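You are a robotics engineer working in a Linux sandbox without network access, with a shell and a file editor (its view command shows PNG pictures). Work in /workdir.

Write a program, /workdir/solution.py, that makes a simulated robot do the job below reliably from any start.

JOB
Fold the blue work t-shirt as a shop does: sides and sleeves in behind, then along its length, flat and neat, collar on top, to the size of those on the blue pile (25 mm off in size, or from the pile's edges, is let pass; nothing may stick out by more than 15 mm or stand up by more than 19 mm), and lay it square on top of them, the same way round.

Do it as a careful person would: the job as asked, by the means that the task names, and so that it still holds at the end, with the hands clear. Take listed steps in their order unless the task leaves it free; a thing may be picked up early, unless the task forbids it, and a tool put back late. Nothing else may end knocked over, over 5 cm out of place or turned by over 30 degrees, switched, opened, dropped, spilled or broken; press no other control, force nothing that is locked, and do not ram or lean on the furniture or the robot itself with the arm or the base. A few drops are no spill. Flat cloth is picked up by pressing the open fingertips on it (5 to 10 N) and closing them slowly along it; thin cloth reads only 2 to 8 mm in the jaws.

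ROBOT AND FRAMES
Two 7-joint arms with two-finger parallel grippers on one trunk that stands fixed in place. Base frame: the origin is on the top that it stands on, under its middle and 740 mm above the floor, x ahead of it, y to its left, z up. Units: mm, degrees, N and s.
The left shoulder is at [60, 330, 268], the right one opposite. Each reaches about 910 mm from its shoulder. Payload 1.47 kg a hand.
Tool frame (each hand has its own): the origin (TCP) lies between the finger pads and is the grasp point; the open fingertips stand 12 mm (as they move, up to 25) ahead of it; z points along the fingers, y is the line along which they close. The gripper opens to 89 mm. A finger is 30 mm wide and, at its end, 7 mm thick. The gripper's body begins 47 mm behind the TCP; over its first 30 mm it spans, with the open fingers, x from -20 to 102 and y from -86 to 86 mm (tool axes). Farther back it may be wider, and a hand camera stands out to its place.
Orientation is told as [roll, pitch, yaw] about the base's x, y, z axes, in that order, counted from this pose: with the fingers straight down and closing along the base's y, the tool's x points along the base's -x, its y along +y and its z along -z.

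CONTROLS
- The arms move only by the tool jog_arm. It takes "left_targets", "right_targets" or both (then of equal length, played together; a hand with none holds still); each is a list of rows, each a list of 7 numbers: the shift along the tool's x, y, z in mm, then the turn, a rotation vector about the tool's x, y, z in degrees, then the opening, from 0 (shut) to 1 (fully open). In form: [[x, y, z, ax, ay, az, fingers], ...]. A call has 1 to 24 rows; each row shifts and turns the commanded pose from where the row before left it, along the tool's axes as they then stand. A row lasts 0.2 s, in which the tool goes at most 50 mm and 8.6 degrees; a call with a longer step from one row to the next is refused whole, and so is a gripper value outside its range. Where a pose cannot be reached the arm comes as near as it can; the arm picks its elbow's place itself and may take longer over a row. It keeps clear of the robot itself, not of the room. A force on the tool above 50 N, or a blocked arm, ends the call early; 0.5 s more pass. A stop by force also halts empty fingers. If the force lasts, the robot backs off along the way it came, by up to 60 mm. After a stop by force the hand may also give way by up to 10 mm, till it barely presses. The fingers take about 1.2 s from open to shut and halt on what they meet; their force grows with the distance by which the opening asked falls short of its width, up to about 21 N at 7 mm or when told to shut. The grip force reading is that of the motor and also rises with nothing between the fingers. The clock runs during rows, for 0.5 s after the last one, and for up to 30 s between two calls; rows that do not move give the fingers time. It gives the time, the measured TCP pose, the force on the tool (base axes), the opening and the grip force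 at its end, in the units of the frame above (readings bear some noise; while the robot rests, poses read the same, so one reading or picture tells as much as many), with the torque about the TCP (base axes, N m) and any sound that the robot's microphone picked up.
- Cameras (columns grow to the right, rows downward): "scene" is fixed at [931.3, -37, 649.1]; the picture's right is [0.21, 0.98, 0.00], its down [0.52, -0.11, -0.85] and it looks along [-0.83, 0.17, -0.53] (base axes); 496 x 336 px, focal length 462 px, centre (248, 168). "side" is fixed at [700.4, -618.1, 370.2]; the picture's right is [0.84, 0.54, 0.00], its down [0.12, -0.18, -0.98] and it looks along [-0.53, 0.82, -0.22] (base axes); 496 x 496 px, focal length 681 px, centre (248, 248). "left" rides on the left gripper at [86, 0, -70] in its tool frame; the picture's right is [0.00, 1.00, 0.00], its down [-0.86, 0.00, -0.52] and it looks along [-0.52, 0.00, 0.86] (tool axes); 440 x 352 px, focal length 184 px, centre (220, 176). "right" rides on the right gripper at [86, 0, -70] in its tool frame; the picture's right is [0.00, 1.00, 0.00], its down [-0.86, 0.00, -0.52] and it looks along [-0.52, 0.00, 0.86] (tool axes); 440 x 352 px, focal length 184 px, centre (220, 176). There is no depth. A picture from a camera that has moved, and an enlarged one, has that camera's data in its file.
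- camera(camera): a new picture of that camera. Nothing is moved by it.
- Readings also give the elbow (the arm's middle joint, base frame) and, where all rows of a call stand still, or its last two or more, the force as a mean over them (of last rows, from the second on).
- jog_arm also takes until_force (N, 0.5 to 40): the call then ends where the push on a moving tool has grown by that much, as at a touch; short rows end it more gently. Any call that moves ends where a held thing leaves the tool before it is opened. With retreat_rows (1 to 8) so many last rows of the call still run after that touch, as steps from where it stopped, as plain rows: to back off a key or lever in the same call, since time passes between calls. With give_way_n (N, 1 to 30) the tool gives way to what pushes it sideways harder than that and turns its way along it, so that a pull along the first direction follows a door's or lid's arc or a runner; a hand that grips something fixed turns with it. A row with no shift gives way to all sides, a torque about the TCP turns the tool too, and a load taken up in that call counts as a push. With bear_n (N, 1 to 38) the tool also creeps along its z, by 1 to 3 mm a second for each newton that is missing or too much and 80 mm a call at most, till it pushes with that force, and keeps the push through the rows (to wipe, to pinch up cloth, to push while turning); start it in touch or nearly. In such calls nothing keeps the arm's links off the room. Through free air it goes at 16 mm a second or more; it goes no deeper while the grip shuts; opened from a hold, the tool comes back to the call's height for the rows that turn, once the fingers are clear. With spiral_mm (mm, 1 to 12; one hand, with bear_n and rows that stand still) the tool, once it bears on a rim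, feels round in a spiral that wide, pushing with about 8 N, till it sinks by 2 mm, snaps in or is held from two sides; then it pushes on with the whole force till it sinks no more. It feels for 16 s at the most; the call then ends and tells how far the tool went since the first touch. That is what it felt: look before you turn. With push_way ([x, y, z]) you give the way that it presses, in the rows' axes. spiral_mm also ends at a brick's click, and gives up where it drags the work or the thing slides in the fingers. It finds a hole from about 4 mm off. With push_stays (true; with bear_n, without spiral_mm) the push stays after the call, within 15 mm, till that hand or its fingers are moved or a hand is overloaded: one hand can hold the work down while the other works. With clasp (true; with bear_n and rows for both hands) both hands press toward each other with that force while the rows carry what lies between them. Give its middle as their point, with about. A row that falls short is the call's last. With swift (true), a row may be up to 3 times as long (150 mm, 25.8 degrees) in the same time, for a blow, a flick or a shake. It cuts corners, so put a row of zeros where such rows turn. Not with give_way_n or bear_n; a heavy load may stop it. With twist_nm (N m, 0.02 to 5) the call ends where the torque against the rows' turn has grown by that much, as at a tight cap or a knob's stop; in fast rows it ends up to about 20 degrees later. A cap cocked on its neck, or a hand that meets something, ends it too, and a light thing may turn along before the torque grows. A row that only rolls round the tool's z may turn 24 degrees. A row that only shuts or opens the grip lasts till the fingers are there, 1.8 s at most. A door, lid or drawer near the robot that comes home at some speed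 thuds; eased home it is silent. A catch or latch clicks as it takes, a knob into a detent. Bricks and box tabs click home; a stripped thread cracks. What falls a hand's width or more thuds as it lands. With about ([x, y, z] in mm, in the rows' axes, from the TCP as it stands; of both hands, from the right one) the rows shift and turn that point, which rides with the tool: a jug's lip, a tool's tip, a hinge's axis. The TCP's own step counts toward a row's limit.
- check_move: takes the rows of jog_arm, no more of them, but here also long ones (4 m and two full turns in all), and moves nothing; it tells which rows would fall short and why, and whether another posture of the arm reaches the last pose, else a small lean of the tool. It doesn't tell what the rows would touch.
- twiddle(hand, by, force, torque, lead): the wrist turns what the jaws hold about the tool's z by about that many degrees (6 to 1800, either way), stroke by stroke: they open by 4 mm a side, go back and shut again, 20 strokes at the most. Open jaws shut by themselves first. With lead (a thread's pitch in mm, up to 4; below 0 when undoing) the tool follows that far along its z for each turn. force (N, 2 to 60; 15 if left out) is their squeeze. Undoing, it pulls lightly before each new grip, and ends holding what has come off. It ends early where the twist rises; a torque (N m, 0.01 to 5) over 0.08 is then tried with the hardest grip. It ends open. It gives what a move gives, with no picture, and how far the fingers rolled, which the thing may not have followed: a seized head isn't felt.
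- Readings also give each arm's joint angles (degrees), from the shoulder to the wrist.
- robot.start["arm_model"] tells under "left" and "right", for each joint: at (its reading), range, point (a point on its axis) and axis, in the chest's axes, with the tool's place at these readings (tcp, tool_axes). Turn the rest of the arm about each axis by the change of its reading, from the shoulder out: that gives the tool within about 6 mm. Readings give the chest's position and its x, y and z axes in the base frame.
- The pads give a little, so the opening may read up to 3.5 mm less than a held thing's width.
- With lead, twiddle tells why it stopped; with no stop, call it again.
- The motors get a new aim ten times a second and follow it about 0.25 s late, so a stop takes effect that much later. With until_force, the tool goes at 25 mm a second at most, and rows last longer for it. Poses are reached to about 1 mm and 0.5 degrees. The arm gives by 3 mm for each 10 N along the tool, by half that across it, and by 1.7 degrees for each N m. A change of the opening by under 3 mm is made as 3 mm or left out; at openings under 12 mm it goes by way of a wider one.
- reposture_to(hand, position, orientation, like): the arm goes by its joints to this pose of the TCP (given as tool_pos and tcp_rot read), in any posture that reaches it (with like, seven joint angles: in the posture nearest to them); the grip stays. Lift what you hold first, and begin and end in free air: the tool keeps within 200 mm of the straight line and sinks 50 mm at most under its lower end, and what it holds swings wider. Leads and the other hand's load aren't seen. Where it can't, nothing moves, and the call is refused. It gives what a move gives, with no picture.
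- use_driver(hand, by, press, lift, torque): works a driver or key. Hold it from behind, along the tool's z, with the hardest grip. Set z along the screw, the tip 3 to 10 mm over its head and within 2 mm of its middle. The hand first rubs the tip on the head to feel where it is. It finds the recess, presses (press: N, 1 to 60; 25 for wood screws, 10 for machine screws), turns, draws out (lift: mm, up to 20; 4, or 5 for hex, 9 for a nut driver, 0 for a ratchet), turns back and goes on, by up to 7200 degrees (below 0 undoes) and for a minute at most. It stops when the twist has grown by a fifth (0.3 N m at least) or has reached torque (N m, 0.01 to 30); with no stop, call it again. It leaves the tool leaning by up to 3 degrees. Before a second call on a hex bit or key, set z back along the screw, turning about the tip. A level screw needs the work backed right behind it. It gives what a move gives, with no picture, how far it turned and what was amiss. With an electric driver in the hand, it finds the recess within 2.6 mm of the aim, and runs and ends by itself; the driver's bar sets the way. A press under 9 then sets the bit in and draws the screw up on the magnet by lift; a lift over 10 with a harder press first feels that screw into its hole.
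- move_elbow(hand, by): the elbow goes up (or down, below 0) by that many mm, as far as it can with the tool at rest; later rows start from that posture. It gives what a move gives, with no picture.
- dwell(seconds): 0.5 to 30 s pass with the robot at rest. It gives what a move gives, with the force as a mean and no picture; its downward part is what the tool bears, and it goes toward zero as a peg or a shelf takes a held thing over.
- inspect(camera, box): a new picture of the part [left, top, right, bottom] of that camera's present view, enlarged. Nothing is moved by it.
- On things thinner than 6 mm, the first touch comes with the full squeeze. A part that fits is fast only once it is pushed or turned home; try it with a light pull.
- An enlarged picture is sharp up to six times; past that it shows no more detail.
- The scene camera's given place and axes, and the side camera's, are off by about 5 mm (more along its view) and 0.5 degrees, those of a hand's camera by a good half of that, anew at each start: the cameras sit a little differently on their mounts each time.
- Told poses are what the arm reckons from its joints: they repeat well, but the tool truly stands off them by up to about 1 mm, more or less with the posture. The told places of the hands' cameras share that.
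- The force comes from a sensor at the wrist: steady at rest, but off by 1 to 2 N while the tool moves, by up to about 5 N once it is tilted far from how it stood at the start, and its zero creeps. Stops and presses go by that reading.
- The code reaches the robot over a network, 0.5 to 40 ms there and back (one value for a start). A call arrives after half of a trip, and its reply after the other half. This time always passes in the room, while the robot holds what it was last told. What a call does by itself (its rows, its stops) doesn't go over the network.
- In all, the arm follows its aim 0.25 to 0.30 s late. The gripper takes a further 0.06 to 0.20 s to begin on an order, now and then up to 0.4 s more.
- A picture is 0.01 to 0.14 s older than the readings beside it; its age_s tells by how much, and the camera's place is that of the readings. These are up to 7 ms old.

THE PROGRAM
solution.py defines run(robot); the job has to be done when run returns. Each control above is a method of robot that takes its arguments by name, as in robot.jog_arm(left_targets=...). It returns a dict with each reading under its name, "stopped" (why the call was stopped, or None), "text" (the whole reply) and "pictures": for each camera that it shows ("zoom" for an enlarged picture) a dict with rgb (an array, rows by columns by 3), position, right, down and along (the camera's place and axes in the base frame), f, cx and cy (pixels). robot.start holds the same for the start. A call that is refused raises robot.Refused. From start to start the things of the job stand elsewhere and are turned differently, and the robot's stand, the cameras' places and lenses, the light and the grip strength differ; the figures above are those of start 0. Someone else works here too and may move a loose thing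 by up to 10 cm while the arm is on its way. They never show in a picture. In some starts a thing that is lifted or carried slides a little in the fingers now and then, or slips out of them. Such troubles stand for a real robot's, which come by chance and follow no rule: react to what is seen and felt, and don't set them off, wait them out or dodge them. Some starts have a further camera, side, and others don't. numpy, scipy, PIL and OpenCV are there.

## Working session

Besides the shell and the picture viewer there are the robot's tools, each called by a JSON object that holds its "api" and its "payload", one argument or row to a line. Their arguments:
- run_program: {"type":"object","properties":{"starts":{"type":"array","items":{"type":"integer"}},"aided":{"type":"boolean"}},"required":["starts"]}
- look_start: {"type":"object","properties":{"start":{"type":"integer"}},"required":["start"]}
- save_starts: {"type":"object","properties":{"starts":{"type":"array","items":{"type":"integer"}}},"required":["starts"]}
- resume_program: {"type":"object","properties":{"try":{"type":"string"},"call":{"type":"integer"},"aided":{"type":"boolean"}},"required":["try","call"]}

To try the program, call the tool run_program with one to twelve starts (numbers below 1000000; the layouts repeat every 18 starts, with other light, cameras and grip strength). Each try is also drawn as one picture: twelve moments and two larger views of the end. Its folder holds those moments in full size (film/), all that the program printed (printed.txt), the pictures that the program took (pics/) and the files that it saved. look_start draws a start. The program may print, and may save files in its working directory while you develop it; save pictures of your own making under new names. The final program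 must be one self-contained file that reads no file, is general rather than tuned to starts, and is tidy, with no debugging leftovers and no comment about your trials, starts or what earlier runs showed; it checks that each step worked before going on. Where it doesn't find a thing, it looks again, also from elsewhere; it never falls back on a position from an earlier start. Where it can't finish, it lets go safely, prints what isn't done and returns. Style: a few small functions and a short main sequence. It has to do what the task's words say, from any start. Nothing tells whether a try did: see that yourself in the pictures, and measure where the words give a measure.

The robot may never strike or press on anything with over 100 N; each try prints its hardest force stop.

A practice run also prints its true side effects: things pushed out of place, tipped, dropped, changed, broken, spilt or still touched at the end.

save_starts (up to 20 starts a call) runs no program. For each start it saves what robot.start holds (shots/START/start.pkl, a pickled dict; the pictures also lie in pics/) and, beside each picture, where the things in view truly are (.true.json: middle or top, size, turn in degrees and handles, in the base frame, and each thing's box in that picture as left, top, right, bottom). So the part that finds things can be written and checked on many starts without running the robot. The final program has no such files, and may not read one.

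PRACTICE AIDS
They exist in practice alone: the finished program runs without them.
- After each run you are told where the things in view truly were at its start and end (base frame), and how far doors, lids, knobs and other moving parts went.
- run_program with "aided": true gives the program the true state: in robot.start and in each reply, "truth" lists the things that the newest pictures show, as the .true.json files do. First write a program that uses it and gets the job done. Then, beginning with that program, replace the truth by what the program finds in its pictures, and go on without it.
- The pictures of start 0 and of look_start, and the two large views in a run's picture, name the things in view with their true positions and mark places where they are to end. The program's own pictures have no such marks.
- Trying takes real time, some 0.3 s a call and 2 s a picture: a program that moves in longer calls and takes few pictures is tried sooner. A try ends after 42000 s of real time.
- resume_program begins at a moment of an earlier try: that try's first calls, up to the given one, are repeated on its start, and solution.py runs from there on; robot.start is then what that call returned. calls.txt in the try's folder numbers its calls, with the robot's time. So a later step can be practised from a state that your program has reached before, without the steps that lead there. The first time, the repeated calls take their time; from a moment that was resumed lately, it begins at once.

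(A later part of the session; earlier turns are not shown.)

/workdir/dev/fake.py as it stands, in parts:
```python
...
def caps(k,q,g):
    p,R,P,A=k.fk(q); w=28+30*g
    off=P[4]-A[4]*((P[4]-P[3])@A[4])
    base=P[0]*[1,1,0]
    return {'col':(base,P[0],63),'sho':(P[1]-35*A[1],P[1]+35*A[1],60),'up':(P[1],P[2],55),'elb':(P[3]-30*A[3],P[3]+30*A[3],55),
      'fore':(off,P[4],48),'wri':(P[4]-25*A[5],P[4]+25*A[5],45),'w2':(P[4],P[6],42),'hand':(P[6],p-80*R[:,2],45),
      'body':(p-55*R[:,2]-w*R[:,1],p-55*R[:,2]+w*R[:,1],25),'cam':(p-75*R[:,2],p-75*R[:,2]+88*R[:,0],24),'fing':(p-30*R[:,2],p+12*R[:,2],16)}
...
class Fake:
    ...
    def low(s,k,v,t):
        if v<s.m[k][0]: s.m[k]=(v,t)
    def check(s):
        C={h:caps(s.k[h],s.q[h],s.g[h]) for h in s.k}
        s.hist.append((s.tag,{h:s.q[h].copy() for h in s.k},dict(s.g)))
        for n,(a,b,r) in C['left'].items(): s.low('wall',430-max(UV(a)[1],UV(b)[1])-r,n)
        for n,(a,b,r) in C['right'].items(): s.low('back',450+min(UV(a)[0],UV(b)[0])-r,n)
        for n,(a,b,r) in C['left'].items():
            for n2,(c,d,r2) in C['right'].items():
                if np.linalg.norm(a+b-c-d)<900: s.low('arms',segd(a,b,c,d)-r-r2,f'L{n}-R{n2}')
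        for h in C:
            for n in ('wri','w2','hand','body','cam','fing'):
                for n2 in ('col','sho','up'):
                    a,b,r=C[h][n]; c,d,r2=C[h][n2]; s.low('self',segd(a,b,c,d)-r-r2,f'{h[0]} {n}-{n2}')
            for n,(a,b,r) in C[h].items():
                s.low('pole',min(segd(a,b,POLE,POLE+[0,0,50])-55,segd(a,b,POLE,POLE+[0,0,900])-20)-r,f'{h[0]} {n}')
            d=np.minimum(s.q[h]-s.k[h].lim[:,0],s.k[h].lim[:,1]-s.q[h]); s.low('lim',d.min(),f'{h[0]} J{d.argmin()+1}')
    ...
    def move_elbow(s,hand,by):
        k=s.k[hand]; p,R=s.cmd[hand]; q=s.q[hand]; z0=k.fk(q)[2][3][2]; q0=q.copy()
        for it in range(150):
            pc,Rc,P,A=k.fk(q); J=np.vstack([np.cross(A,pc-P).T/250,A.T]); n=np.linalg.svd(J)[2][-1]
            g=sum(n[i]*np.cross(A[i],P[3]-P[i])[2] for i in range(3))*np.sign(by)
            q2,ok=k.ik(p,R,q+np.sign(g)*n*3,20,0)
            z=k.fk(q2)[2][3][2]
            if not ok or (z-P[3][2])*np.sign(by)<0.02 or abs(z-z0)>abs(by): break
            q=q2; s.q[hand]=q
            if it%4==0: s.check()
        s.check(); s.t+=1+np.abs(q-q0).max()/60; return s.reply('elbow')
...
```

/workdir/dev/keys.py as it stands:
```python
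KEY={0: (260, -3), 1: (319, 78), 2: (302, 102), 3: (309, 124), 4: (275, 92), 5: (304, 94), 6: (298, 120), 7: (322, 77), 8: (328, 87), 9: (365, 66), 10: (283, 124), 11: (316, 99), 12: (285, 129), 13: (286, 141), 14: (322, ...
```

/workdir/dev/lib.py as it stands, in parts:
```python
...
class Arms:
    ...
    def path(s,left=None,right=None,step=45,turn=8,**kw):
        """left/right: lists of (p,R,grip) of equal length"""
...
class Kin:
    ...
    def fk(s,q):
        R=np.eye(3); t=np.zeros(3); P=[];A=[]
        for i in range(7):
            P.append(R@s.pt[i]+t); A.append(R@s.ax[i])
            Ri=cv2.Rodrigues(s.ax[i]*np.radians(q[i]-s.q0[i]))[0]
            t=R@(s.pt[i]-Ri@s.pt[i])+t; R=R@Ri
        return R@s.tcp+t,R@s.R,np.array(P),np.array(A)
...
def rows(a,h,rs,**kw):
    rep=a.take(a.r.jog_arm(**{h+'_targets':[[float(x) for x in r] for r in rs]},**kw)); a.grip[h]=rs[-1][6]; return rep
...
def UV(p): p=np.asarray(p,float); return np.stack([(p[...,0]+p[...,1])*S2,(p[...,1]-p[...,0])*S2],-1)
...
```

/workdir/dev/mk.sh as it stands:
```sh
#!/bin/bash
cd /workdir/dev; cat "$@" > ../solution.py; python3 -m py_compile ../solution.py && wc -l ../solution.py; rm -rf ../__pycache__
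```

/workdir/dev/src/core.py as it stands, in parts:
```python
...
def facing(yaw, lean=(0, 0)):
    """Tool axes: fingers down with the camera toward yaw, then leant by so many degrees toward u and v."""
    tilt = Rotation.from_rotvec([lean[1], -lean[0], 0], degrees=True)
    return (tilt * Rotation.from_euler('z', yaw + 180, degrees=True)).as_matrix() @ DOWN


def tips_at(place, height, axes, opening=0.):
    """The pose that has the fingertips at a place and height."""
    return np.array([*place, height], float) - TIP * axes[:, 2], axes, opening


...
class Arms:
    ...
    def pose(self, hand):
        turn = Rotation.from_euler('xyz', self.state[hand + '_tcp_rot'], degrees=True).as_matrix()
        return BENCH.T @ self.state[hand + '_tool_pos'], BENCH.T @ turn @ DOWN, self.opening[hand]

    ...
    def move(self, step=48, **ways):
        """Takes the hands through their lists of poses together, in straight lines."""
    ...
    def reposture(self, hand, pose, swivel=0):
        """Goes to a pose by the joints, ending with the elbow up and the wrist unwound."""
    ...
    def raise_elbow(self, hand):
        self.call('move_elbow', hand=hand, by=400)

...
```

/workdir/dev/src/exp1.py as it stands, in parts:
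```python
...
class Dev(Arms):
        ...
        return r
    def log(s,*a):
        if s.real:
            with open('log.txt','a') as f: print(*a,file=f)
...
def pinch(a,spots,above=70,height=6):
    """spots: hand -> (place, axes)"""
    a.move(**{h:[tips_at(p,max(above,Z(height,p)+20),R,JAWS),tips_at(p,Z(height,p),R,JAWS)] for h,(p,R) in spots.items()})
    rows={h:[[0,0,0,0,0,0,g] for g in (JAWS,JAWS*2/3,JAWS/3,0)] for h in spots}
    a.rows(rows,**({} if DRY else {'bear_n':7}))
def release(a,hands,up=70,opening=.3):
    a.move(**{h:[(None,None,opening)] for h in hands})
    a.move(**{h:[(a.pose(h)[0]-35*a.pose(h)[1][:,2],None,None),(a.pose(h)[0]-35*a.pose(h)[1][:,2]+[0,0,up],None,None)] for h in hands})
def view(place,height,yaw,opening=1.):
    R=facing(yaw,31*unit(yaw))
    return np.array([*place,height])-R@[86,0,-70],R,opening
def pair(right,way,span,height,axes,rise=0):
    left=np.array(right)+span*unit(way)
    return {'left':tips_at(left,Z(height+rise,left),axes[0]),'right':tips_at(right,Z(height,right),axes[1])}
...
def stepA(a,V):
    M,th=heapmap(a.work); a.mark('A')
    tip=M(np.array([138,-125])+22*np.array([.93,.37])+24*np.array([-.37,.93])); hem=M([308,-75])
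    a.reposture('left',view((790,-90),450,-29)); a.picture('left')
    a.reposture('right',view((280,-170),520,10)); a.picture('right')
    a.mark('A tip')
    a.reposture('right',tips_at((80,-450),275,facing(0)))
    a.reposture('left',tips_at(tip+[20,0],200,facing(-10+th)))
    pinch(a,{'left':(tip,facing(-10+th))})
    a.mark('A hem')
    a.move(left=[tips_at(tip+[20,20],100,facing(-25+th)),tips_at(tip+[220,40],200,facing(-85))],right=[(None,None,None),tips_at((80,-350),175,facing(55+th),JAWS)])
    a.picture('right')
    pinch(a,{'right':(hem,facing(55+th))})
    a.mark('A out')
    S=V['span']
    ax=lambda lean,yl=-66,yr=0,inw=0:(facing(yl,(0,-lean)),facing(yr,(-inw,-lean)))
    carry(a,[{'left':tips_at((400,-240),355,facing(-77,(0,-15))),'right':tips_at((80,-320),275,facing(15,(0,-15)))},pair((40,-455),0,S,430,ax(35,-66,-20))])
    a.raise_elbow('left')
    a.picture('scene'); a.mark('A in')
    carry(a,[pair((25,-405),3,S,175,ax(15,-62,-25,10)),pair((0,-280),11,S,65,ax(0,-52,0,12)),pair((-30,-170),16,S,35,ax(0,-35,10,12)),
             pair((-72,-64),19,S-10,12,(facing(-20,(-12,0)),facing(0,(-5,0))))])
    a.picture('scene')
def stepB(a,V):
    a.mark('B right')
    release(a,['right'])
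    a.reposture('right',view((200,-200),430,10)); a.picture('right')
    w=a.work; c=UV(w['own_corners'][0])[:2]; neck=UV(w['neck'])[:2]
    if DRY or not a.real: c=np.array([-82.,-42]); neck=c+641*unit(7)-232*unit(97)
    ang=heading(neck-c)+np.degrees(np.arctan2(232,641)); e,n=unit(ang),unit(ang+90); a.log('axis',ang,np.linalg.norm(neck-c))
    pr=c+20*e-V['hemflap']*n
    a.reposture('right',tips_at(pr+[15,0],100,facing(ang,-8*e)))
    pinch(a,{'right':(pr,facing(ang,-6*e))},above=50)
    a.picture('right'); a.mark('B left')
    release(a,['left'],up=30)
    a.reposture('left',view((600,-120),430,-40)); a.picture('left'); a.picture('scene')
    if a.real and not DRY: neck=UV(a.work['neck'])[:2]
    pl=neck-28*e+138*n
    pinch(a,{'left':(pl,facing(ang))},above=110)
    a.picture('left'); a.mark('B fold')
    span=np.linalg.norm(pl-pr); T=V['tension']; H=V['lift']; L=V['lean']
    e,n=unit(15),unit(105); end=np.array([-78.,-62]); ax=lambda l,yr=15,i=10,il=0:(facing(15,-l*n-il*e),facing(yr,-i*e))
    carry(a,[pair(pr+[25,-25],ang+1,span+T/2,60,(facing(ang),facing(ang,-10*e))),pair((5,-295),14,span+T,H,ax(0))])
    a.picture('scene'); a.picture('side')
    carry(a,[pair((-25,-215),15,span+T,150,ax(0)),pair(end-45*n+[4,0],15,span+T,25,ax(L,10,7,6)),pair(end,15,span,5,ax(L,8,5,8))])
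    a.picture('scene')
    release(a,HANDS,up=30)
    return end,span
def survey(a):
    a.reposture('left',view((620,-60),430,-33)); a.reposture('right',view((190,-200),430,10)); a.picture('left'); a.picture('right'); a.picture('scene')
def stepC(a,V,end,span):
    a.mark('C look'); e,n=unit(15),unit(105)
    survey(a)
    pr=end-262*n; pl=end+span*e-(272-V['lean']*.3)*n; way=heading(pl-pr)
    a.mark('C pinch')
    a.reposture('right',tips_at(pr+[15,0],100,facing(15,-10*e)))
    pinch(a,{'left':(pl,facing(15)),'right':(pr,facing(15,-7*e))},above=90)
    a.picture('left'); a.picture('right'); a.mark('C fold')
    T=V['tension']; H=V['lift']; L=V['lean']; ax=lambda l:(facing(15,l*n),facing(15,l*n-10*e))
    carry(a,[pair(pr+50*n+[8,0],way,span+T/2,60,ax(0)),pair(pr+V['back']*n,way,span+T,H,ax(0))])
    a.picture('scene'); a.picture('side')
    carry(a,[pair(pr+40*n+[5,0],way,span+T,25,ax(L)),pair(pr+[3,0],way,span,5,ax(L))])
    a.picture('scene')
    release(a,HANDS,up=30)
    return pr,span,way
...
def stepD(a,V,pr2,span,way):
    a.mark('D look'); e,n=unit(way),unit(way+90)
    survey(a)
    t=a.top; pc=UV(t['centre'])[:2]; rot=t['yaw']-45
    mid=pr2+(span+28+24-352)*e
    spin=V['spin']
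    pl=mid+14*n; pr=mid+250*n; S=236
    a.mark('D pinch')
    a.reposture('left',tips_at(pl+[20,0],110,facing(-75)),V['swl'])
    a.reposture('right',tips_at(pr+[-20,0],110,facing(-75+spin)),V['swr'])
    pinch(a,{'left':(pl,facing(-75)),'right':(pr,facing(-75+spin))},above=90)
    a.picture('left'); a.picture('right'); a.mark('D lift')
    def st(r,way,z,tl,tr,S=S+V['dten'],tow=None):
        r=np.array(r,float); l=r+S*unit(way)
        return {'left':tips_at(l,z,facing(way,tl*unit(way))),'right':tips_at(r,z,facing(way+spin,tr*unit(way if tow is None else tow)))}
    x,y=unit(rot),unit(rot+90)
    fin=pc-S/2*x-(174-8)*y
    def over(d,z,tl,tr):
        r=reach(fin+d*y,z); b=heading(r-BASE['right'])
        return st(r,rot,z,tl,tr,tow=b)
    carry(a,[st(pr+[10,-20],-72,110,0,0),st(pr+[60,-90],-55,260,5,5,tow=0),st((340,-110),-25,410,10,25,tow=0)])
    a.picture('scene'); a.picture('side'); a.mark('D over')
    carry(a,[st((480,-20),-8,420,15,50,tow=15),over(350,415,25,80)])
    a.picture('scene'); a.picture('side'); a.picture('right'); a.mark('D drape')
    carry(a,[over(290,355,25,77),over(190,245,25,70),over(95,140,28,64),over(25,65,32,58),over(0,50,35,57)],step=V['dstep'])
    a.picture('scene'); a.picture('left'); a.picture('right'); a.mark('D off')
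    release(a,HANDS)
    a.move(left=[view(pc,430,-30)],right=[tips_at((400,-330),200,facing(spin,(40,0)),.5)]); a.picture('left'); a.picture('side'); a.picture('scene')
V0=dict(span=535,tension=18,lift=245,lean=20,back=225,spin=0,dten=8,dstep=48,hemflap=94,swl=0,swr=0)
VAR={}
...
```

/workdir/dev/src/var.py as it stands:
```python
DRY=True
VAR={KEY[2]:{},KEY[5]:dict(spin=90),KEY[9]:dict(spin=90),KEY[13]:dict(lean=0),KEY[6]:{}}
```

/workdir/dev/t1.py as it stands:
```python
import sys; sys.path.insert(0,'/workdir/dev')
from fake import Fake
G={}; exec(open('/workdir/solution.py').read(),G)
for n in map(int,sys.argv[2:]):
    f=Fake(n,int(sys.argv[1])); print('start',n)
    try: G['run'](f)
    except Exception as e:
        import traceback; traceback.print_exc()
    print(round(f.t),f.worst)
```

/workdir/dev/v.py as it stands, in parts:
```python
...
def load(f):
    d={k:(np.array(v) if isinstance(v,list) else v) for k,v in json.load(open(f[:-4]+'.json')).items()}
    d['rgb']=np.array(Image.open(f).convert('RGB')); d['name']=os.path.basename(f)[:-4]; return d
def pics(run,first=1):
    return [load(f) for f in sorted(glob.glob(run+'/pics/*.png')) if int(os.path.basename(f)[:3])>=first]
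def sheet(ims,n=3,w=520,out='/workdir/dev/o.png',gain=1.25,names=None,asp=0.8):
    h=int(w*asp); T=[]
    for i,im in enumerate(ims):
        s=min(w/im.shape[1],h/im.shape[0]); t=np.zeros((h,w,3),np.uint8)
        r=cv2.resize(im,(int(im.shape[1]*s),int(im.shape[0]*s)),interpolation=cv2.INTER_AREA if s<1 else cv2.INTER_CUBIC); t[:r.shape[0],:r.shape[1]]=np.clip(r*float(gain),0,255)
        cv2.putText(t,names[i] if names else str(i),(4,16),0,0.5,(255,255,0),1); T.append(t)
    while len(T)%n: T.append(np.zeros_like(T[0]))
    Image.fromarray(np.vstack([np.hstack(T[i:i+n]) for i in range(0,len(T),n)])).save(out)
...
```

```bash
cd /workdir; grep -E '^(16|18|27|28|40|41) ' runs/010_start5/log.txt | sed 's/F\[[^]]*\] //g'| cut -c1-110; python3 - <<'E'
import sys; sys.path.insert(0,'dev')
from lib import *
import re,glob
np.set_printoptions(precision=0,suppress=True,linewidth=200)
for s in (2,5,9,13,6):
    k=Kin(pickle.load(open(f'shots/{s}/start.pkl','rb')),'left'); rows=[]
    seen=set()
    for l in open(f'runs/010_start{s}/log.txt'):
        m=re.search(r'q(\[[^]]*\])',l)
        if not m: continue
        q=eval(m.group(1)); p,R,P,A=k.fk(np.array(q,float))
        v=lambda x:UV(x)[1]
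        key=tuple(np.round(np.array(q)/4))
        if key in seen and 'blocked' not in l: continue
        seen.add(key)
        off=P[4]-A[4]*((P[4]-P[3])@A[4])
        rows.append((max(v(P[2]),v(P[3]))+50*abs(v(A[3])),l.split()[0],'BLOCK' if 'blocked' in l else '',q,'P2 v',round(v(P[2])),'elb',UV(P[3]),round(P[3][2]),'axis4 v %.2f'%v(A[3]),'fore v',round(v(off))))
    print(s)
    for r in sorted(rows,reverse=True)[:6]: print('  ',*r[1:])
E
python3 - <<'E'
import sys; sys.path.insert(0,'/workdir/dev')
from v import *
P=pics('/workdir/runs/010_start2'); print([p['name'] for p in P if 'scene' in p['name'] or 'side' in p['name']])
Q=[p for p in P if p['name'][4:] in('scene','side')][:12]
sheet([q['rgb'] for q in Q],4,450,names=[q['name'] for q in Q],gain=1)
E
```

```text
16 A in t31.9 r25 |l [424, 107, 12] w0.0 q[1, -30, -31, 178, -16, 42, 13] |r [-72, -64, 12] w0.0 q[60, -24, 52
18 B right t33.3 r27 |l [424, 107, 12] w0.0 q[1, -30, -31, 178, -16, 42, 13] |r [-72, -64, 12] w26.6 q[60, -24
27 B left t43.5 r35 |l [431, 106, 76] w26.6 q[-1, -45, -26, 172, -14, 62, 15] |r [-50, -133, 7] w0.0 q[87, -24
28 B left t45.0 r36 |l [581, -104, 304] w26.6 q[0, -36, 0, 145, -4, 40, 8] |r [-50, -133, 7] w0.0 q[87, -24, 2
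40 B fold t56.8 r47 |l [498, 106, 68] w26.6 q[-24, -37, -22, 174, 12, 43, 9] |r [-76, -62, 70] w26.6 q[94, -31
41 C look t58.1 r48 |l [599, -48, 306] w26.6 q[-8, -41, 0, 148, -3, 43, 6] |r [-76, -62, 70] w26.6 q[94, -30, 
2
   16 BLOCK [20, -35, -46, 174, -30, 46, 27] P2 v 343 elb [252. 332.] 529 axis4 v 0.83 fore v 320
   27 BLOCK [17, -34, -41, 173, -26, 46, 24] P2 v 336 elb [245. 323.] 533 axis4 v 0.83 fore v 309
   28  [0, -36, 0, 145, -4, 40, 8] P2 v 313 elb [184. 283.] 536 axis4 v 0.71 fore v 265
   41  [-8, -41, 0, 148, -3, 42, 6] P2 v 307 elb [154. 283.] 524 axis4 v 0.80 fore v 269
   9  [68, -30, -18, 144, -9, 65, 16] P2 v 326 elb [331. 280.] 547 axis4 v -0.13 fore v 246
   51  [-22, -40, 4, 144, 3, 76, 41] P2 v 265 elb [138. 246.] 526 axis4 v 0.90 fore v 234
5
   9  [75, -47, -21, 153, -16, 73, 25] P2 v 377 elb [382. 338.] 504 axis4 v -0.26 fore v 310
   27  [-1, -45, -26, 172, -14, 62, 15] P2 v 335 elb [167. 328.] 508 axis4 v 0.86 fore v 324
   28  [0, -36, 0, 145, -4, 40, 8] P2 v 313 elb [184. 283.] 536 axis4 v 0.71 fore v 265
   42  [-8, -41, 0, 148, -3, 42, 6] P2 v 307 elb [154. 283.] 524 axis4 v 0.80 fore v 269
   41  [-8, -41, 0, 148, -3, 43, 6] P2 v 307 elb [154. 283.] 524 axis4 v 0.80 fore v 269
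   16  [1, -30, -31, 178, -16, 42, 13] P2 v 296 elb [220. 287.] 544 axis4 v 0.92 fore v 274
9
   27 BLOCK [2, -40, -32, 175, -19, 53, 17] P2 v 328 elb [191. 322.] 521 axis4 v 0.88 fore v 317
   16  [6, -32, -39, 177, -24, 43, 18] P2 v 311 elb [225. 305.] 538 axis4 v 0.90 fore v 298
   28  [0, -36, 0, 145, -4, 40, 7] P2 v 312 elb [184. 282.] 536 axis4 v 0.71 fore v 265
   59  [-8, -41, 0, 148, -3, 43, 6] P2 v 306 elb [154. 282.] 524 axis4 v 0.80 fore v 269
   41  [-8, -41, 1, 148, -3, 42, 6] P2 v 306 elb [153. 282.] 524 axis4 v 0.79 fore v 267
   51  [-22, -40, 5, 144, 3, 76, 41] P2 v 264 elb [138. 244.] 526 axis4 v 0.89 fore v 232
13
   9  [76, -44, -26, 150, -18, 71, 23] P2 v 365 elb [383. 324.] 512 axis4 v -0.19 fore v 295
   27 BLOCK [2, -40, -31, 174, -19, 56, 17] P2 v 329 elb [191. 322.] 521 axis4 v 0.87 fore v 316
   16  [7, -33, -40, 177, -25, 44, 19] P2 v 317 elb [225. 311.] 536 axis4 v 0.90 fore v 304
   59  [-7, -41, -1, 148, -4, 43, 7] P2 v 309 elb [156. 286.] 524 axis4 v 0.80 fore v 273
   41  [-7, -41, 0, 148, -4, 42, 6] P2 v 309 elb [156. 285.] 524 axis4 v 0.79 fore v 271
   28  [0, -36, 0, 144, -4, 41, 8] P2 v 313 elb [184. 283.] 536 axis4 v 0.71 fore v 266
6
   27 BLOCK [1, -44, -30, 173, -18, 59, 16] P2 v 337 elb [176. 332.] 510 axis4 v 0.86 fore v 329
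   9  [76, -41, -25, 149, -17, 70, 23] P2 v 356 elb [375. 314.] 520 axis4 v -0.19 fore v 283
   16  [3, -31, -34, 177, -20, 42, 15] P2 v 303 elb [222. 295.] 542 axis4 v 0.91 fore v 285
   28  [0, -36, 0, 145, -4, 40, 7] P2 v 313 elb [184. 283.] 536 axis4 v 0.71 fore v 265
   59  [-8, -41, 0, 148, -3, 43, 6] P2 v 307 elb [154. 283.] 524 axis4 v 0.80 fore v 269
   41  [-8, -41, 0, 148, -3, 42, 6] P2 v 307 elb [154. 283.] 524 axis4 v 0.80 fore v 269
['019_scene', '021_scene', '036_scene', '042_scene', '043_side', '045_scene', '053_scene', '061_scene', '062_side', '064_scene', '072_scene', '082_scene', '083_side', '085_scene', '086_side', '089_scene', '097_side', '098_scene']
```

View /workdir/dev/o.png

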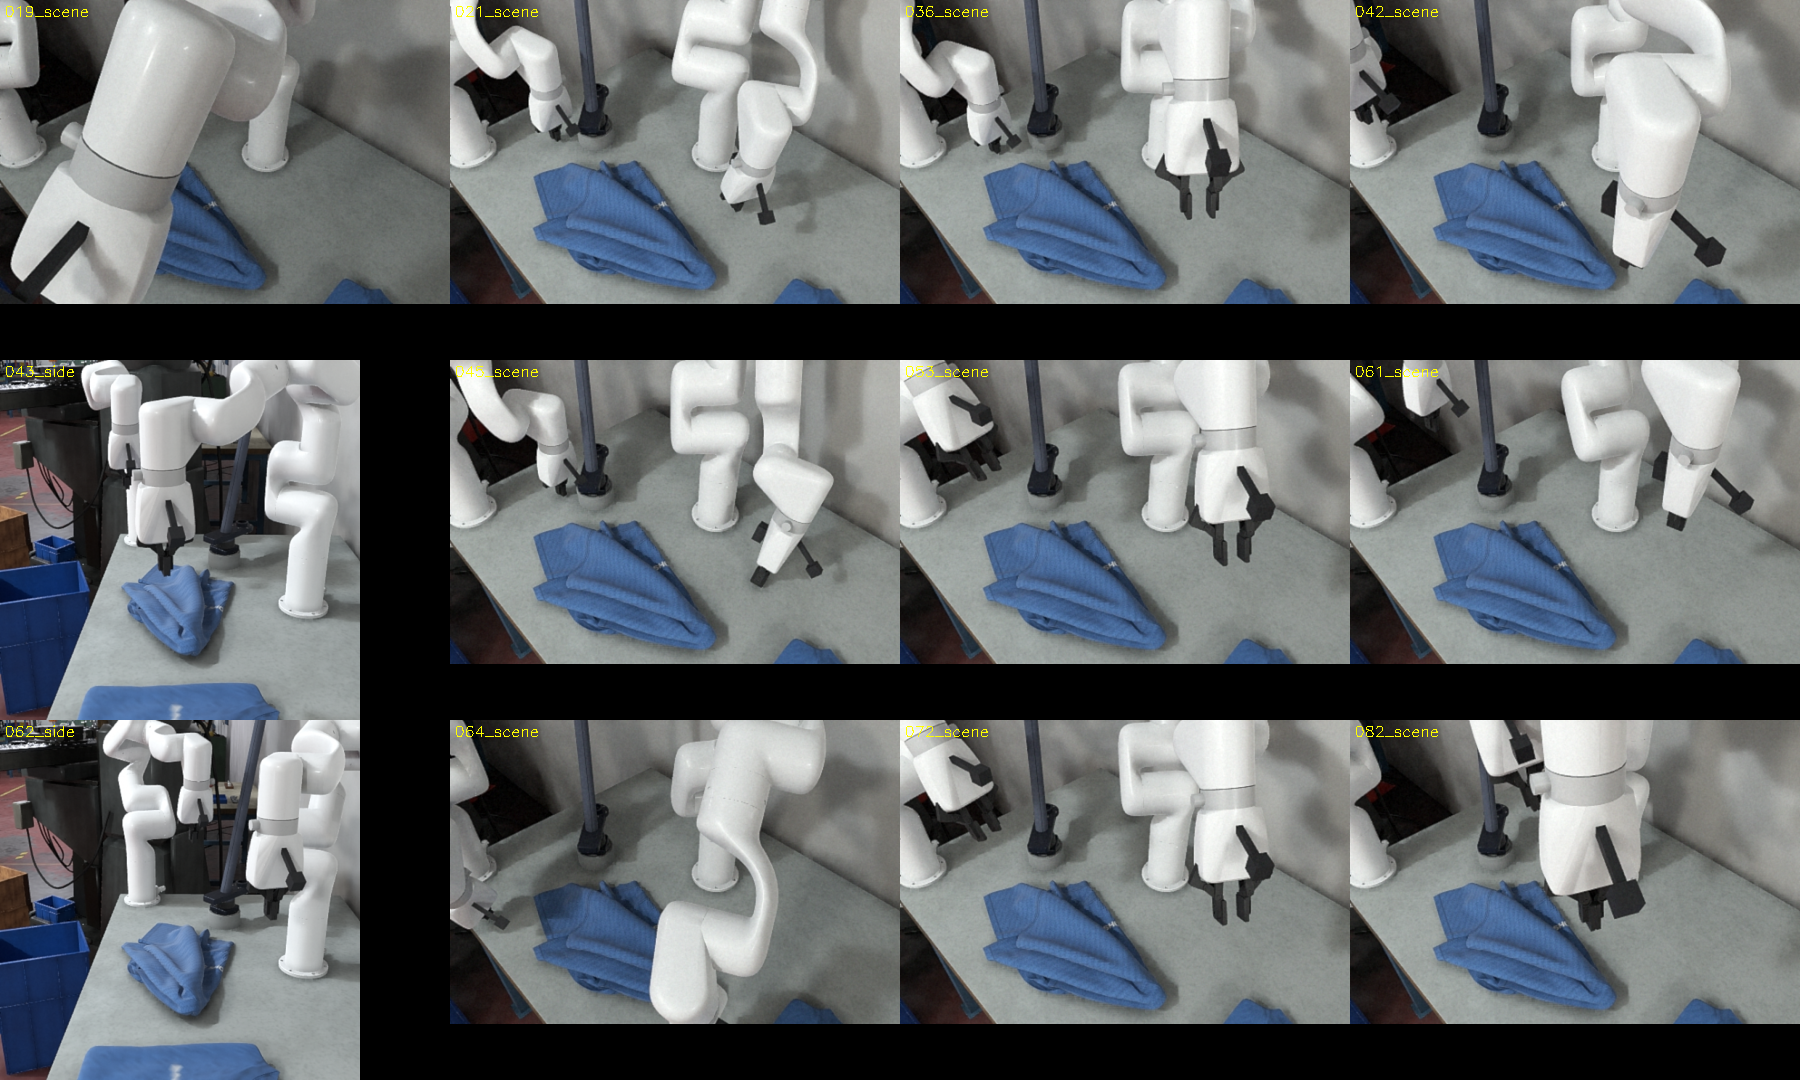

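```bash
cd /workdir/dev; python3 - <<'E'
s=open('fake.py').read()
s=s.replace("'sho':(P[1]-35*A[1],P[1]+35*A[1],60),'up':(P[1],P[2],55),'elb':(P[3]-30*A[3],P[3]+30*A[3],55),",
 "'sho':(P[1],P[1]-75*A[1],55),'up':(P[1]+.45*(P[2]-P[1]),P[2],52),'up2':(P[1]-85*A[1],P[1]+.5*(P[2]-P[1])-60*A[1],40),'elb':(P[3],P[3]+75*A[3],48),'f2':(P[4]+60*A[5],P[4]+60*A[5]+110*A[4],35),")
s=s.replace("s.low('wall',430-","s.low('wall',425-")
s=s.replace("if not ok or (z-P[3][2])*np.sign(by)<0.02","if not ok or (z-P[3][2])*np.sign(by)<0.6")
s=s.replace("s.t+=4;","s.t+=2.2;")
open('fake.py','w').write(s)
s=open('src/exp1.py').read()
s=s.replace("a.reposture('left',tips_at(tip+[20,0],200,facing(-10+th)))","a.reposture('left',tips_at(tip+[20,0],150,facing(-10+th)),V['sw0'])")
s=s.replace("tips_at(tip+[220,40],200,facing(-85))","tips_at((tip[0]+200,min(tip[1]+40,-110)),200,facing(-75,(0,10)))")
s=s.replace("    a.raise_elbow('left')\n","")
s=s.replace("pair((-72,-64),19,S-10,12,(facing(-20,(-12,0))","pair((-72,-64),18,S-10,12,(facing(-15,(-14,0))")
s=s.replace("release(a,['left'],up=30)","release(a,['left'],up=30,out=(50,-20))")
s=s.replace("""def release(a,hands,up=70,opening=.3):""","""def release(a,hands,up=70,opening=.3,out=(0,0)):""").replace("+[0,0,up],None,None)]","+[*out,up],None,None)]")
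s=s.replace("""    a.reposture('left',tips_at(pl+[20,0],110,facing(-75)),V['swl'])
    a.reposture('right',tips_at(pr+[-20,0],110,facing(-75+spin)),V['swr'])
""","""    a.reposture('right',tips_at(pr+[-20,0],110,facing(-75+spin)),V['swr'])
    a.reposture('left',tips_at(pl+[100,0],110,facing(-75)),V['swl'])
""")
s=s.replace("V0=dict(","V0=dict(sw0=35,")
s=s.replace("""    def log(s,*a):""","""    def reposture(s,h,pose,swivel=0):
        try: super().reposture(h,pose,swivel)
        except s.robot.Refused: s.move(**{h:[(*pose[:2],None)]})
    def log(s,*a):""")
open('src/exp1.py','w').write(s)
E
for sw in 0 20 35 50; do echo "DRY=False; V0['sw0']=$sw" > src/var.py; ./mk.sh src/core.py keys.py src/exp1.py src/var.py >/dev/null; echo sw $sw; python3 t1.py 2 5 | grep -E ' A | B left' | cut -c1-150 | sed -n '4,9p;14p'; python3 t1.py 0 9 5 | grep -o "'wall[^)]*)"; done
```

```text
sw 0
  6   8.8 A tip      l[56, -107, 175] q[81, -15, 0, 142, 0, 53, 100] r[80, -450, 300] q[12, -31, 0, 134, 0, 77, -33]
  7  10.1 A tip      l[36, -107, 31] q[82, 7, 1, 147, 0, 26, 102] r[80, -450, 300] q[12, -31, 0, 134, 0, 77, -33]
  8  13.7 A tip      l[36, -107, 31] q[82, 7, 1, 147, 0, 26, 102] r[80, -450, 300] q[12, -31, 0, 134, 0, 77, -33]
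  9  15.8 A hem      l[236, -114, 225] q[76, -25, -22, 139, -7, 75, 30] r[80, -350, 200] q[26, -37, 3, 154, 2, 63, -55]
 11  17.5 A hem      l[236, -114, 225] q[76, -25, -22, 139, -7, 75, 30] r[128, -238, 31] q[32, -3, 20, 159, 2, 23, -33]
 12  21.1 A hem      l[236, -114, 225] q[76, -25, -22, 139, -7, 75, 30] r[128, -238, 31] q[32, -3, 20, 159, 2, 23, -33]
 27  43.0 B left     l[571, -96, 326] q[0, -36, 0, 145, -4, 40, 8] r[-48, -133, 31] q[87, -24, 2, 178, 8, 31, 29] !lim 3 r J4
'wall': (-51, 'elb', 'B left')
'wall': (33, 'elb', 'C look')
sw 20
  6   8.8 A tip      l[56, -107, 175] q[61, -16, 20, 142, 7, 54, 94] r[80, -450, 300] q[12, -31, 0, 134, 0, 77, -33]
  7  10.1 A tip      l[36, -107, 31] q[60, 8, 23, 147, -7, 26, 107] r[80, -450, 300] q[12, -31, 0, 134, 0, 77, -33]
  8  13.7 A tip      l[36, -107, 31] q[60, 8, 23, 147, -7, 26, 107] r[80, -450, 300] q[12, -31, 0, 134, 0, 77, -33]
  9  15.8 A hem      l[236, -114, 225] q[55, -23, -3, 139, 0, 74, 22] r[80, -350, 200] q[26, -37, 3, 154, 2, 63, -55]
 11  17.5 A hem      l[236, -114, 225] q[55, -23, -3, 139, 0, 74, 22] r[128, -238, 31] q[32, -3, 20, 159, 2, 23, -33]
 12  21.1 A hem      l[236, -114, 225] q[55, -23, -3, 139, 0, 74, 22] r[128, -238, 31] q[32, -3, 20, 159, 2, 23, -33]
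 27  43.0 B left     l[571, -96, 326] q[0, -36, 0, 145, -4, 40, 8] r[-48, -133, 31] q[87, -24, 2, 178, 8, 31, 29] !lim 3 r J4
'wall': (-5, 'elb', 'B left')
'wall': (-35, 'elb', 'B left')
sw 35
  6   8.8 A tip      l[56, -107, 175] q[45, -19, 35, 142, 13, 54, 89] r[80, -450, 300] q[12, -31, 0, 134, 0, 77, -33]
  7  10.1 A tip      l[36, -107, 31] q[43, 9, 39, 147, -13, 27, 112] r[80, -450, 300] q[12, -31, 0, 134, 0, 77, -33]
  8  13.7 A tip      l[36, -107, 31] q[43, 9, 39, 147, -13, 27, 112] r[80, -450, 300] q[12, -31, 0, 134, 0, 77, -33]
  9  15.8 A hem      l[236, -114, 225] q[39, -24, 11, 139, 5, 75, 17] r[80, -350, 200] q[26, -37, 3, 154, 2, 63, -55]
 11  17.5 A hem      l[236, -114, 225] q[39, -24, 11, 139, 5, 75, 17] r[128, -238, 31] q[32, -3, 20, 159, 2, 23, -33]
 12  21.1 A hem      l[236, -114, 225] q[39, -24, 11, 139, 5, 75, 17] r[128, -238, 31] q[32, -3, 20, 159, 2, 23, -33]
 27  43.0 B left     l[571, -96, 326] q[0, -36, 0, 145, -4, 40, 8] r[-48, -133, 31] q[87, -24, 2, 178, 8, 31, 29] !lim 3 r J4
'wall': (27, 'elb', 'B left')
'wall': (1, 'elb', 'B left')
sw 50
  6   8.8 A tip      l[56, -107, 175] q[29, -24, 50, 141, 22, 57, 82] r[80, -450, 300] q[12, -31, 0, 134, 0, 77, -33]
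  7  10.1 A tip      l[36, -107, 31] q[23, 14, 57, 146, -25, 29, 121] r[80, -450, 300] q[12, -31, 0, 134, 0, 77, -33]
  8  13.7 A tip      l[36, -107, 31] q[23, 14, 57, 146, -25, 29, 121] r[80, -450, 300] q[12, -31, 0, 134, 0, 77, -33]
  9  15.8 A hem      l[236, -114, 225] q[22, -26, 26, 138, 11, 76, 11] r[80, -350, 200] q[26, -37, 3, 154, 2, 63, -55]
 11  17.5 A hem      l[236, -114, 225] q[22, -26, 26, 138, 11, 76, 11] r[128, -238, 31] q[32, -3, 20, 159, 2, 23, -33]
 12  21.1 A hem      l[236, -114, 225] q[22, -26, 26, 138, 11, 76, 11] r[128, -238, 31] q[32, -3, 20, 159, 2, 23, -33]
 27  43.0 B left     l[571, -96, 326] q[0, -36, 0, 145, -4, 40, 8] r[-48, -133, 31] q[87, -24, 2, 178, 8, 31, 29] !lim 3 r J4
'wall': (33, 'elb', 'C look')
'wall': (33, 'elb', 'C look')
```

```bash
cd /workdir/dev; python3 - <<'E'
s=open('src/exp1.py').read()
s=s.replace("pair((40,-455),0,S,430,ax(35,-66,-20))])\n","pair((40,-455),0,S-110,430,ax(35,-70,-20))])\n    a.reposture('left',pair((40,-455),0,S,430,ax(35,-66,-20))['left'],V['sw1'])\n")
s=s.replace("    pinch(a,{'left':(pl,facing(ang))},above=110)","    a.reposture('left',tips_at(pl,110,facing(ang)),V['sw2'])\n    pinch(a,{'left':(pl,facing(ang))},above=90)")
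s=s.replace("    pinch(a,{'left':(pl,facing(15)),","    a.reposture('left',tips_at(pl,110,facing(15)),V['sw3'])\n    pinch(a,{'left':(pl,facing(15)),")
s=s.replace("V0=dict(sw0=35,","V0=dict(sw0=20,sw1=0,sw2=0,sw3=0,")
s=s.replace("view((620,-60),430,-33)","view((650,-60),430,-33)").replace("view((600,-120),430,-40)","view((630,-120),430,-40)")
open('src/exp1.py','w').write(s)
E
for sw in -30 -15 0 15 30 45; do echo "DRY=False; V0.update(sw1=$sw,sw2=$sw,sw3=$sw)" > src/var.py; ./mk.sh src/core.py keys.py src/exp1.py src/var.py >/dev/null; echo sw $sw; python3 t1.py 2 5 | grep -E '^ (16|27|38|41|53|56) ' | sed -E 's/r\[[^!]*//; s/!(back|lim . r|pole)[^!]*//g' ; done
```

```text
sw -30
 16  30.1 A in       l[433, 98, 36] q[19, -32, -52, 174, -29, 45, 29] !wall -13 elb
 27  42.8 B left     l[492, 78, 100] q[25, -33, -50, 160, -21, 58, 27] !wall -36 elb 
 38  56.1 B fold     l[496, 101, 28] q[14, -29, -68, 177, -16, 21, 24] !wall -12 elb !lim 4 l J4
 41  57.7 B fold     l[497, 113, 91] q[-4, -47, -51, 174, -19, 44, 31] !wall -32 elb
 53  73.3 C fold     l[523, 56, 270] q[20, -46, -27, 143, -19, 80, 64] !wall -34 elb 
 56  75.6 C fold     l[569, -174, 28] q[32, 33, -25, 109, 7, 60, 64] !wall -4 elb 
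sw -15
 16  30.1 A in       l[433, 98, 36] q[9, -28, -38, 175, -17, 43, 21] !wall 18 elb
 27  42.8 B left     l[492, 78, 100] q[13, -28, -37, 160, -12, 56, 19] !wall -5 elb 
 38  56.1 B fold     l[496, 101, 28] q[8, -24, -54, 177, 6, 20, 11] !wall 16 elb !lim 4 l J4
 41  57.7 B fold     l[497, 113, 91] q[-13, -41, -38, 175, -4, 42, 20] !wall 3 elb !lim 5 l J4
 53  73.3 C fold     l[523, 56, 270] q[8, -42, -19, 144, -13, 77, 57] !wall -9 elb 
 56  75.6 C fold     l[569, -174, 28] q[19, 31, -11, 109, -2, 59, 70] !wall 19 elb 
sw 0
 16  30.1 A in       l[433, 98, 36] q[-1, -25, -24, 175, -7, 41, 14] 
 27  42.8 B left     l[492, 78, 100] q[1, -24, -24, 160, -4, 55, 13] !wall 26 elb 
 38  56.1 B fold     l[496, 101, 28] q[-1, -20, -38, 176, 25, 22, -2] !lim 5 l J4
 41  57.7 B fold     l[497, 113, 91] q[-21, -38, -26, 175, 9, 42, 11] 
 53  73.3 C fold     l[523, 56, 270] q[-5, -40, -9, 144, -6, 76, 50] !wall 22 elb 
 56  75.6 C fold     l[569, -174, 28] q[6, 30, 3, 109, -10, 60, 76] 
sw 15
 16  30.1 A in       l[433, 98, 36] q[-12, -24, -10, 175, 3, 41, 7] 
 27  42.8 B left     l[492, 78, 100] q[-12, -23, -10, 160, 2, 55, 7] 
 38  56.1 B fold     l[496, 101, 28] q[-14, -17, -21, 175, 40, 25, -11] 
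 41  57.7 B fold     l[497, 113, 91] q[-30, -36, -14, 174, 20, 44, 4] 
 53  73.3 C fold     l[523, 56, 270] q[-18, -39, 2, 144, 1, 76, 43] 
 56  75.6 C fold     l[569, -174, 28] q[-7, 31, 18, 109, -18, 61, 82] 
sw 30
 16  30.1 A in       l[433, 98, 36] q[-24, -23, 5, 175, 12, 42, 1] 
 27  42.8 B left     l[492, 78, 100] q[-26, -22, 4, 160, 9, 55, 2] 
 38  56.1 B fold     l[496, 101, 28] q[-30, -16, -3, 174, 48, 28, -17] 
 41  57.7 B fold     l[497, 113, 91] q[-41, -35, -1, 173, 30, 46, -3] 
 53  73.3 C fold     l[523, 56, 270] q[-32, -40, 12, 144, 8, 76, 35] 
 56  75.6 C fold     l[569, -174, 28] q[-19, 35, 31, 108, -26, 64, 87] 
sw 45
 16  30.1 A in       l[433, 98, 36] q[-36, -24, 21, 174, 22, 43, -6] 
 27  42.8 B left     l[492, 78, 100] q[-40, -24, 19, 160, 15, 57, -3] 
 38  56.1 B fold     l[496, 101, 28] q[-46, -16, 16, 173, 55, 32, -21] 
 41  57.7 B fold     l[497, 113, 91] q[-53, -35, 13, 172, 39, 51, -10] 
 53  73.3 C fold     l[523, 56, 270] q[-44, -43, 21, 143, 14, 78, 29] 
 56  75.6 C fold     l[569, -174, 28] q[-29, 40, 44, 107, -35, 68, 93] 
```

```bash
cd /workdir/dev; cat > src/var.py <<'E'
DRY=False; V0.update(sw1=30,sw2=25,sw3=25)
VAR={KEY[1]:dict(lean=0,tension=10),KEY[2]:{},KEY[3]:dict(tension=25,spin=90),KEY[5]:dict(lean=0,tension=25,spin=90,dstep=25),
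 KEY[7]:dict(tension=10,spin=90,dstep=25),KEY[8]:dict(lean=0,dstep=25,back=200),KEY[9]:dict(spin=90,lift=270),KEY[11]:dict(lean=0,spin=90,back=250,lift=270),
 KEY[13]:dict(tension=30),KEY[14]:dict(dstep=25,back=200),KEY[15]:dict(lean=0,tension=5,spin=90)}
E
./mk.sh src/core.py keys.py src/exp1.py src/var.py; python3 t1.py 0 1 2 4 5 7 8 9 11 13 14 15 | grep -v start | sed "s/'back[^)]*), //; s/'self[^)]*), //"
```

```text
326 ../solution.py
103 {'wall': (52, 'elb', 'D pinch'), 'arms': (15, 'Lbody-Rf2', 'A hem'), 'pole': (-10, 'r f2', 'C fold'), 'lim': (1, 'r J4', 'C pinch'), 'short': (0, 'right', 'D off')}
104 {'wall': (52, 'elb', 'D pinch'), 'arms': (22, 'Lbody-Rf2', 'A hem'), 'pole': (-10, 'r f2', 'C fold'), 'lim': (1, 'r J4', 'C pinch'), 'short': (0, 'right', 'D off')}
103 {'wall': (48, 'elb', 'D off'), 'arms': (23, 'Lsho-Rf2', 'D pinch'), 'pole': (-10, 'r f2', 'C fold'), 'lim': (1, 'r J4', 'C pinch'), 'short': (0, 'right', 'D off')}
105 {'wall': (52, 'elb', 'D off'), 'arms': (23, 'Lsho-Rf2', 'D pinch'), 'pole': (-10, 'r f2', 'C fold'), 'lim': (1, 'r J4', 'C pinch'), 'short': (0, 'right', 'D off')}
105 {'wall': (52, 'elb', 'D pinch'), 'arms': (23, 'Lsho-Rf2', 'D pinch'), 'pole': (-10, 'r f2', 'C fold'), 'lim': (1, 'r J4', 'C pinch'), 'short': (0, 'right', 'D off')}
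105 {'wall': (52, 'elb', 'C look'), 'arms': (22, 'Lsho-Rf2', 'D pinch'), 'pole': (-2, 'r f2', 'B right'), 'lim': (1, 'r J4', 'C pinch'), 'short': (0, 'right', 'D off')}
104 {'wall': (52, 'elb', 'C look'), 'pole': (-10, 'r f2', 'C fold'), 'lim': (1, 'r J4', 'C pinch'), 'short': (0, 'right', 'D off'), 'arms': (23, 'Lsho-Rf2', 'D pinch')}
104 {'wall': (52, 'elb', 'D pinch'), 'arms': (23, 'Lsho-Rf2', 'D pinch'), 'pole': (-27, 'r f2', 'C fold'), 'lim': (1, 'r J4', 'C pinch'), 'short': (0, 'right', 'D off')}
104 {'wall': (52, 'elb', 'D pinch'), 'arms': (18, 'Lbody-Rf2', 'A hem'), 'pole': (-10, 'r f2', 'C fold'), 'lim': (1, 'r J4', 'C pinch'), 'short': (0, 'right', 'D off')}
105 {'wall': (52, 'elb', 'D pinch'), 'arms': (23, 'Lsho-Rf2', 'D pinch'), 'pole': (-1, 'r f2', 'B right'), 'lim': (1, 'r J4', 'C pinch'), 'short': (0, 'right', 'D off')}
103 {'wall': (52, 'elb', 'C look'), 'arms': (22, 'Lsho-Rf2', 'D pinch'), 'pole': (-10, 'r f2', 'C fold'), 'lim': (1, 'r J4', 'C pinch'), 'short': (0, 'right', 'D off')}
```

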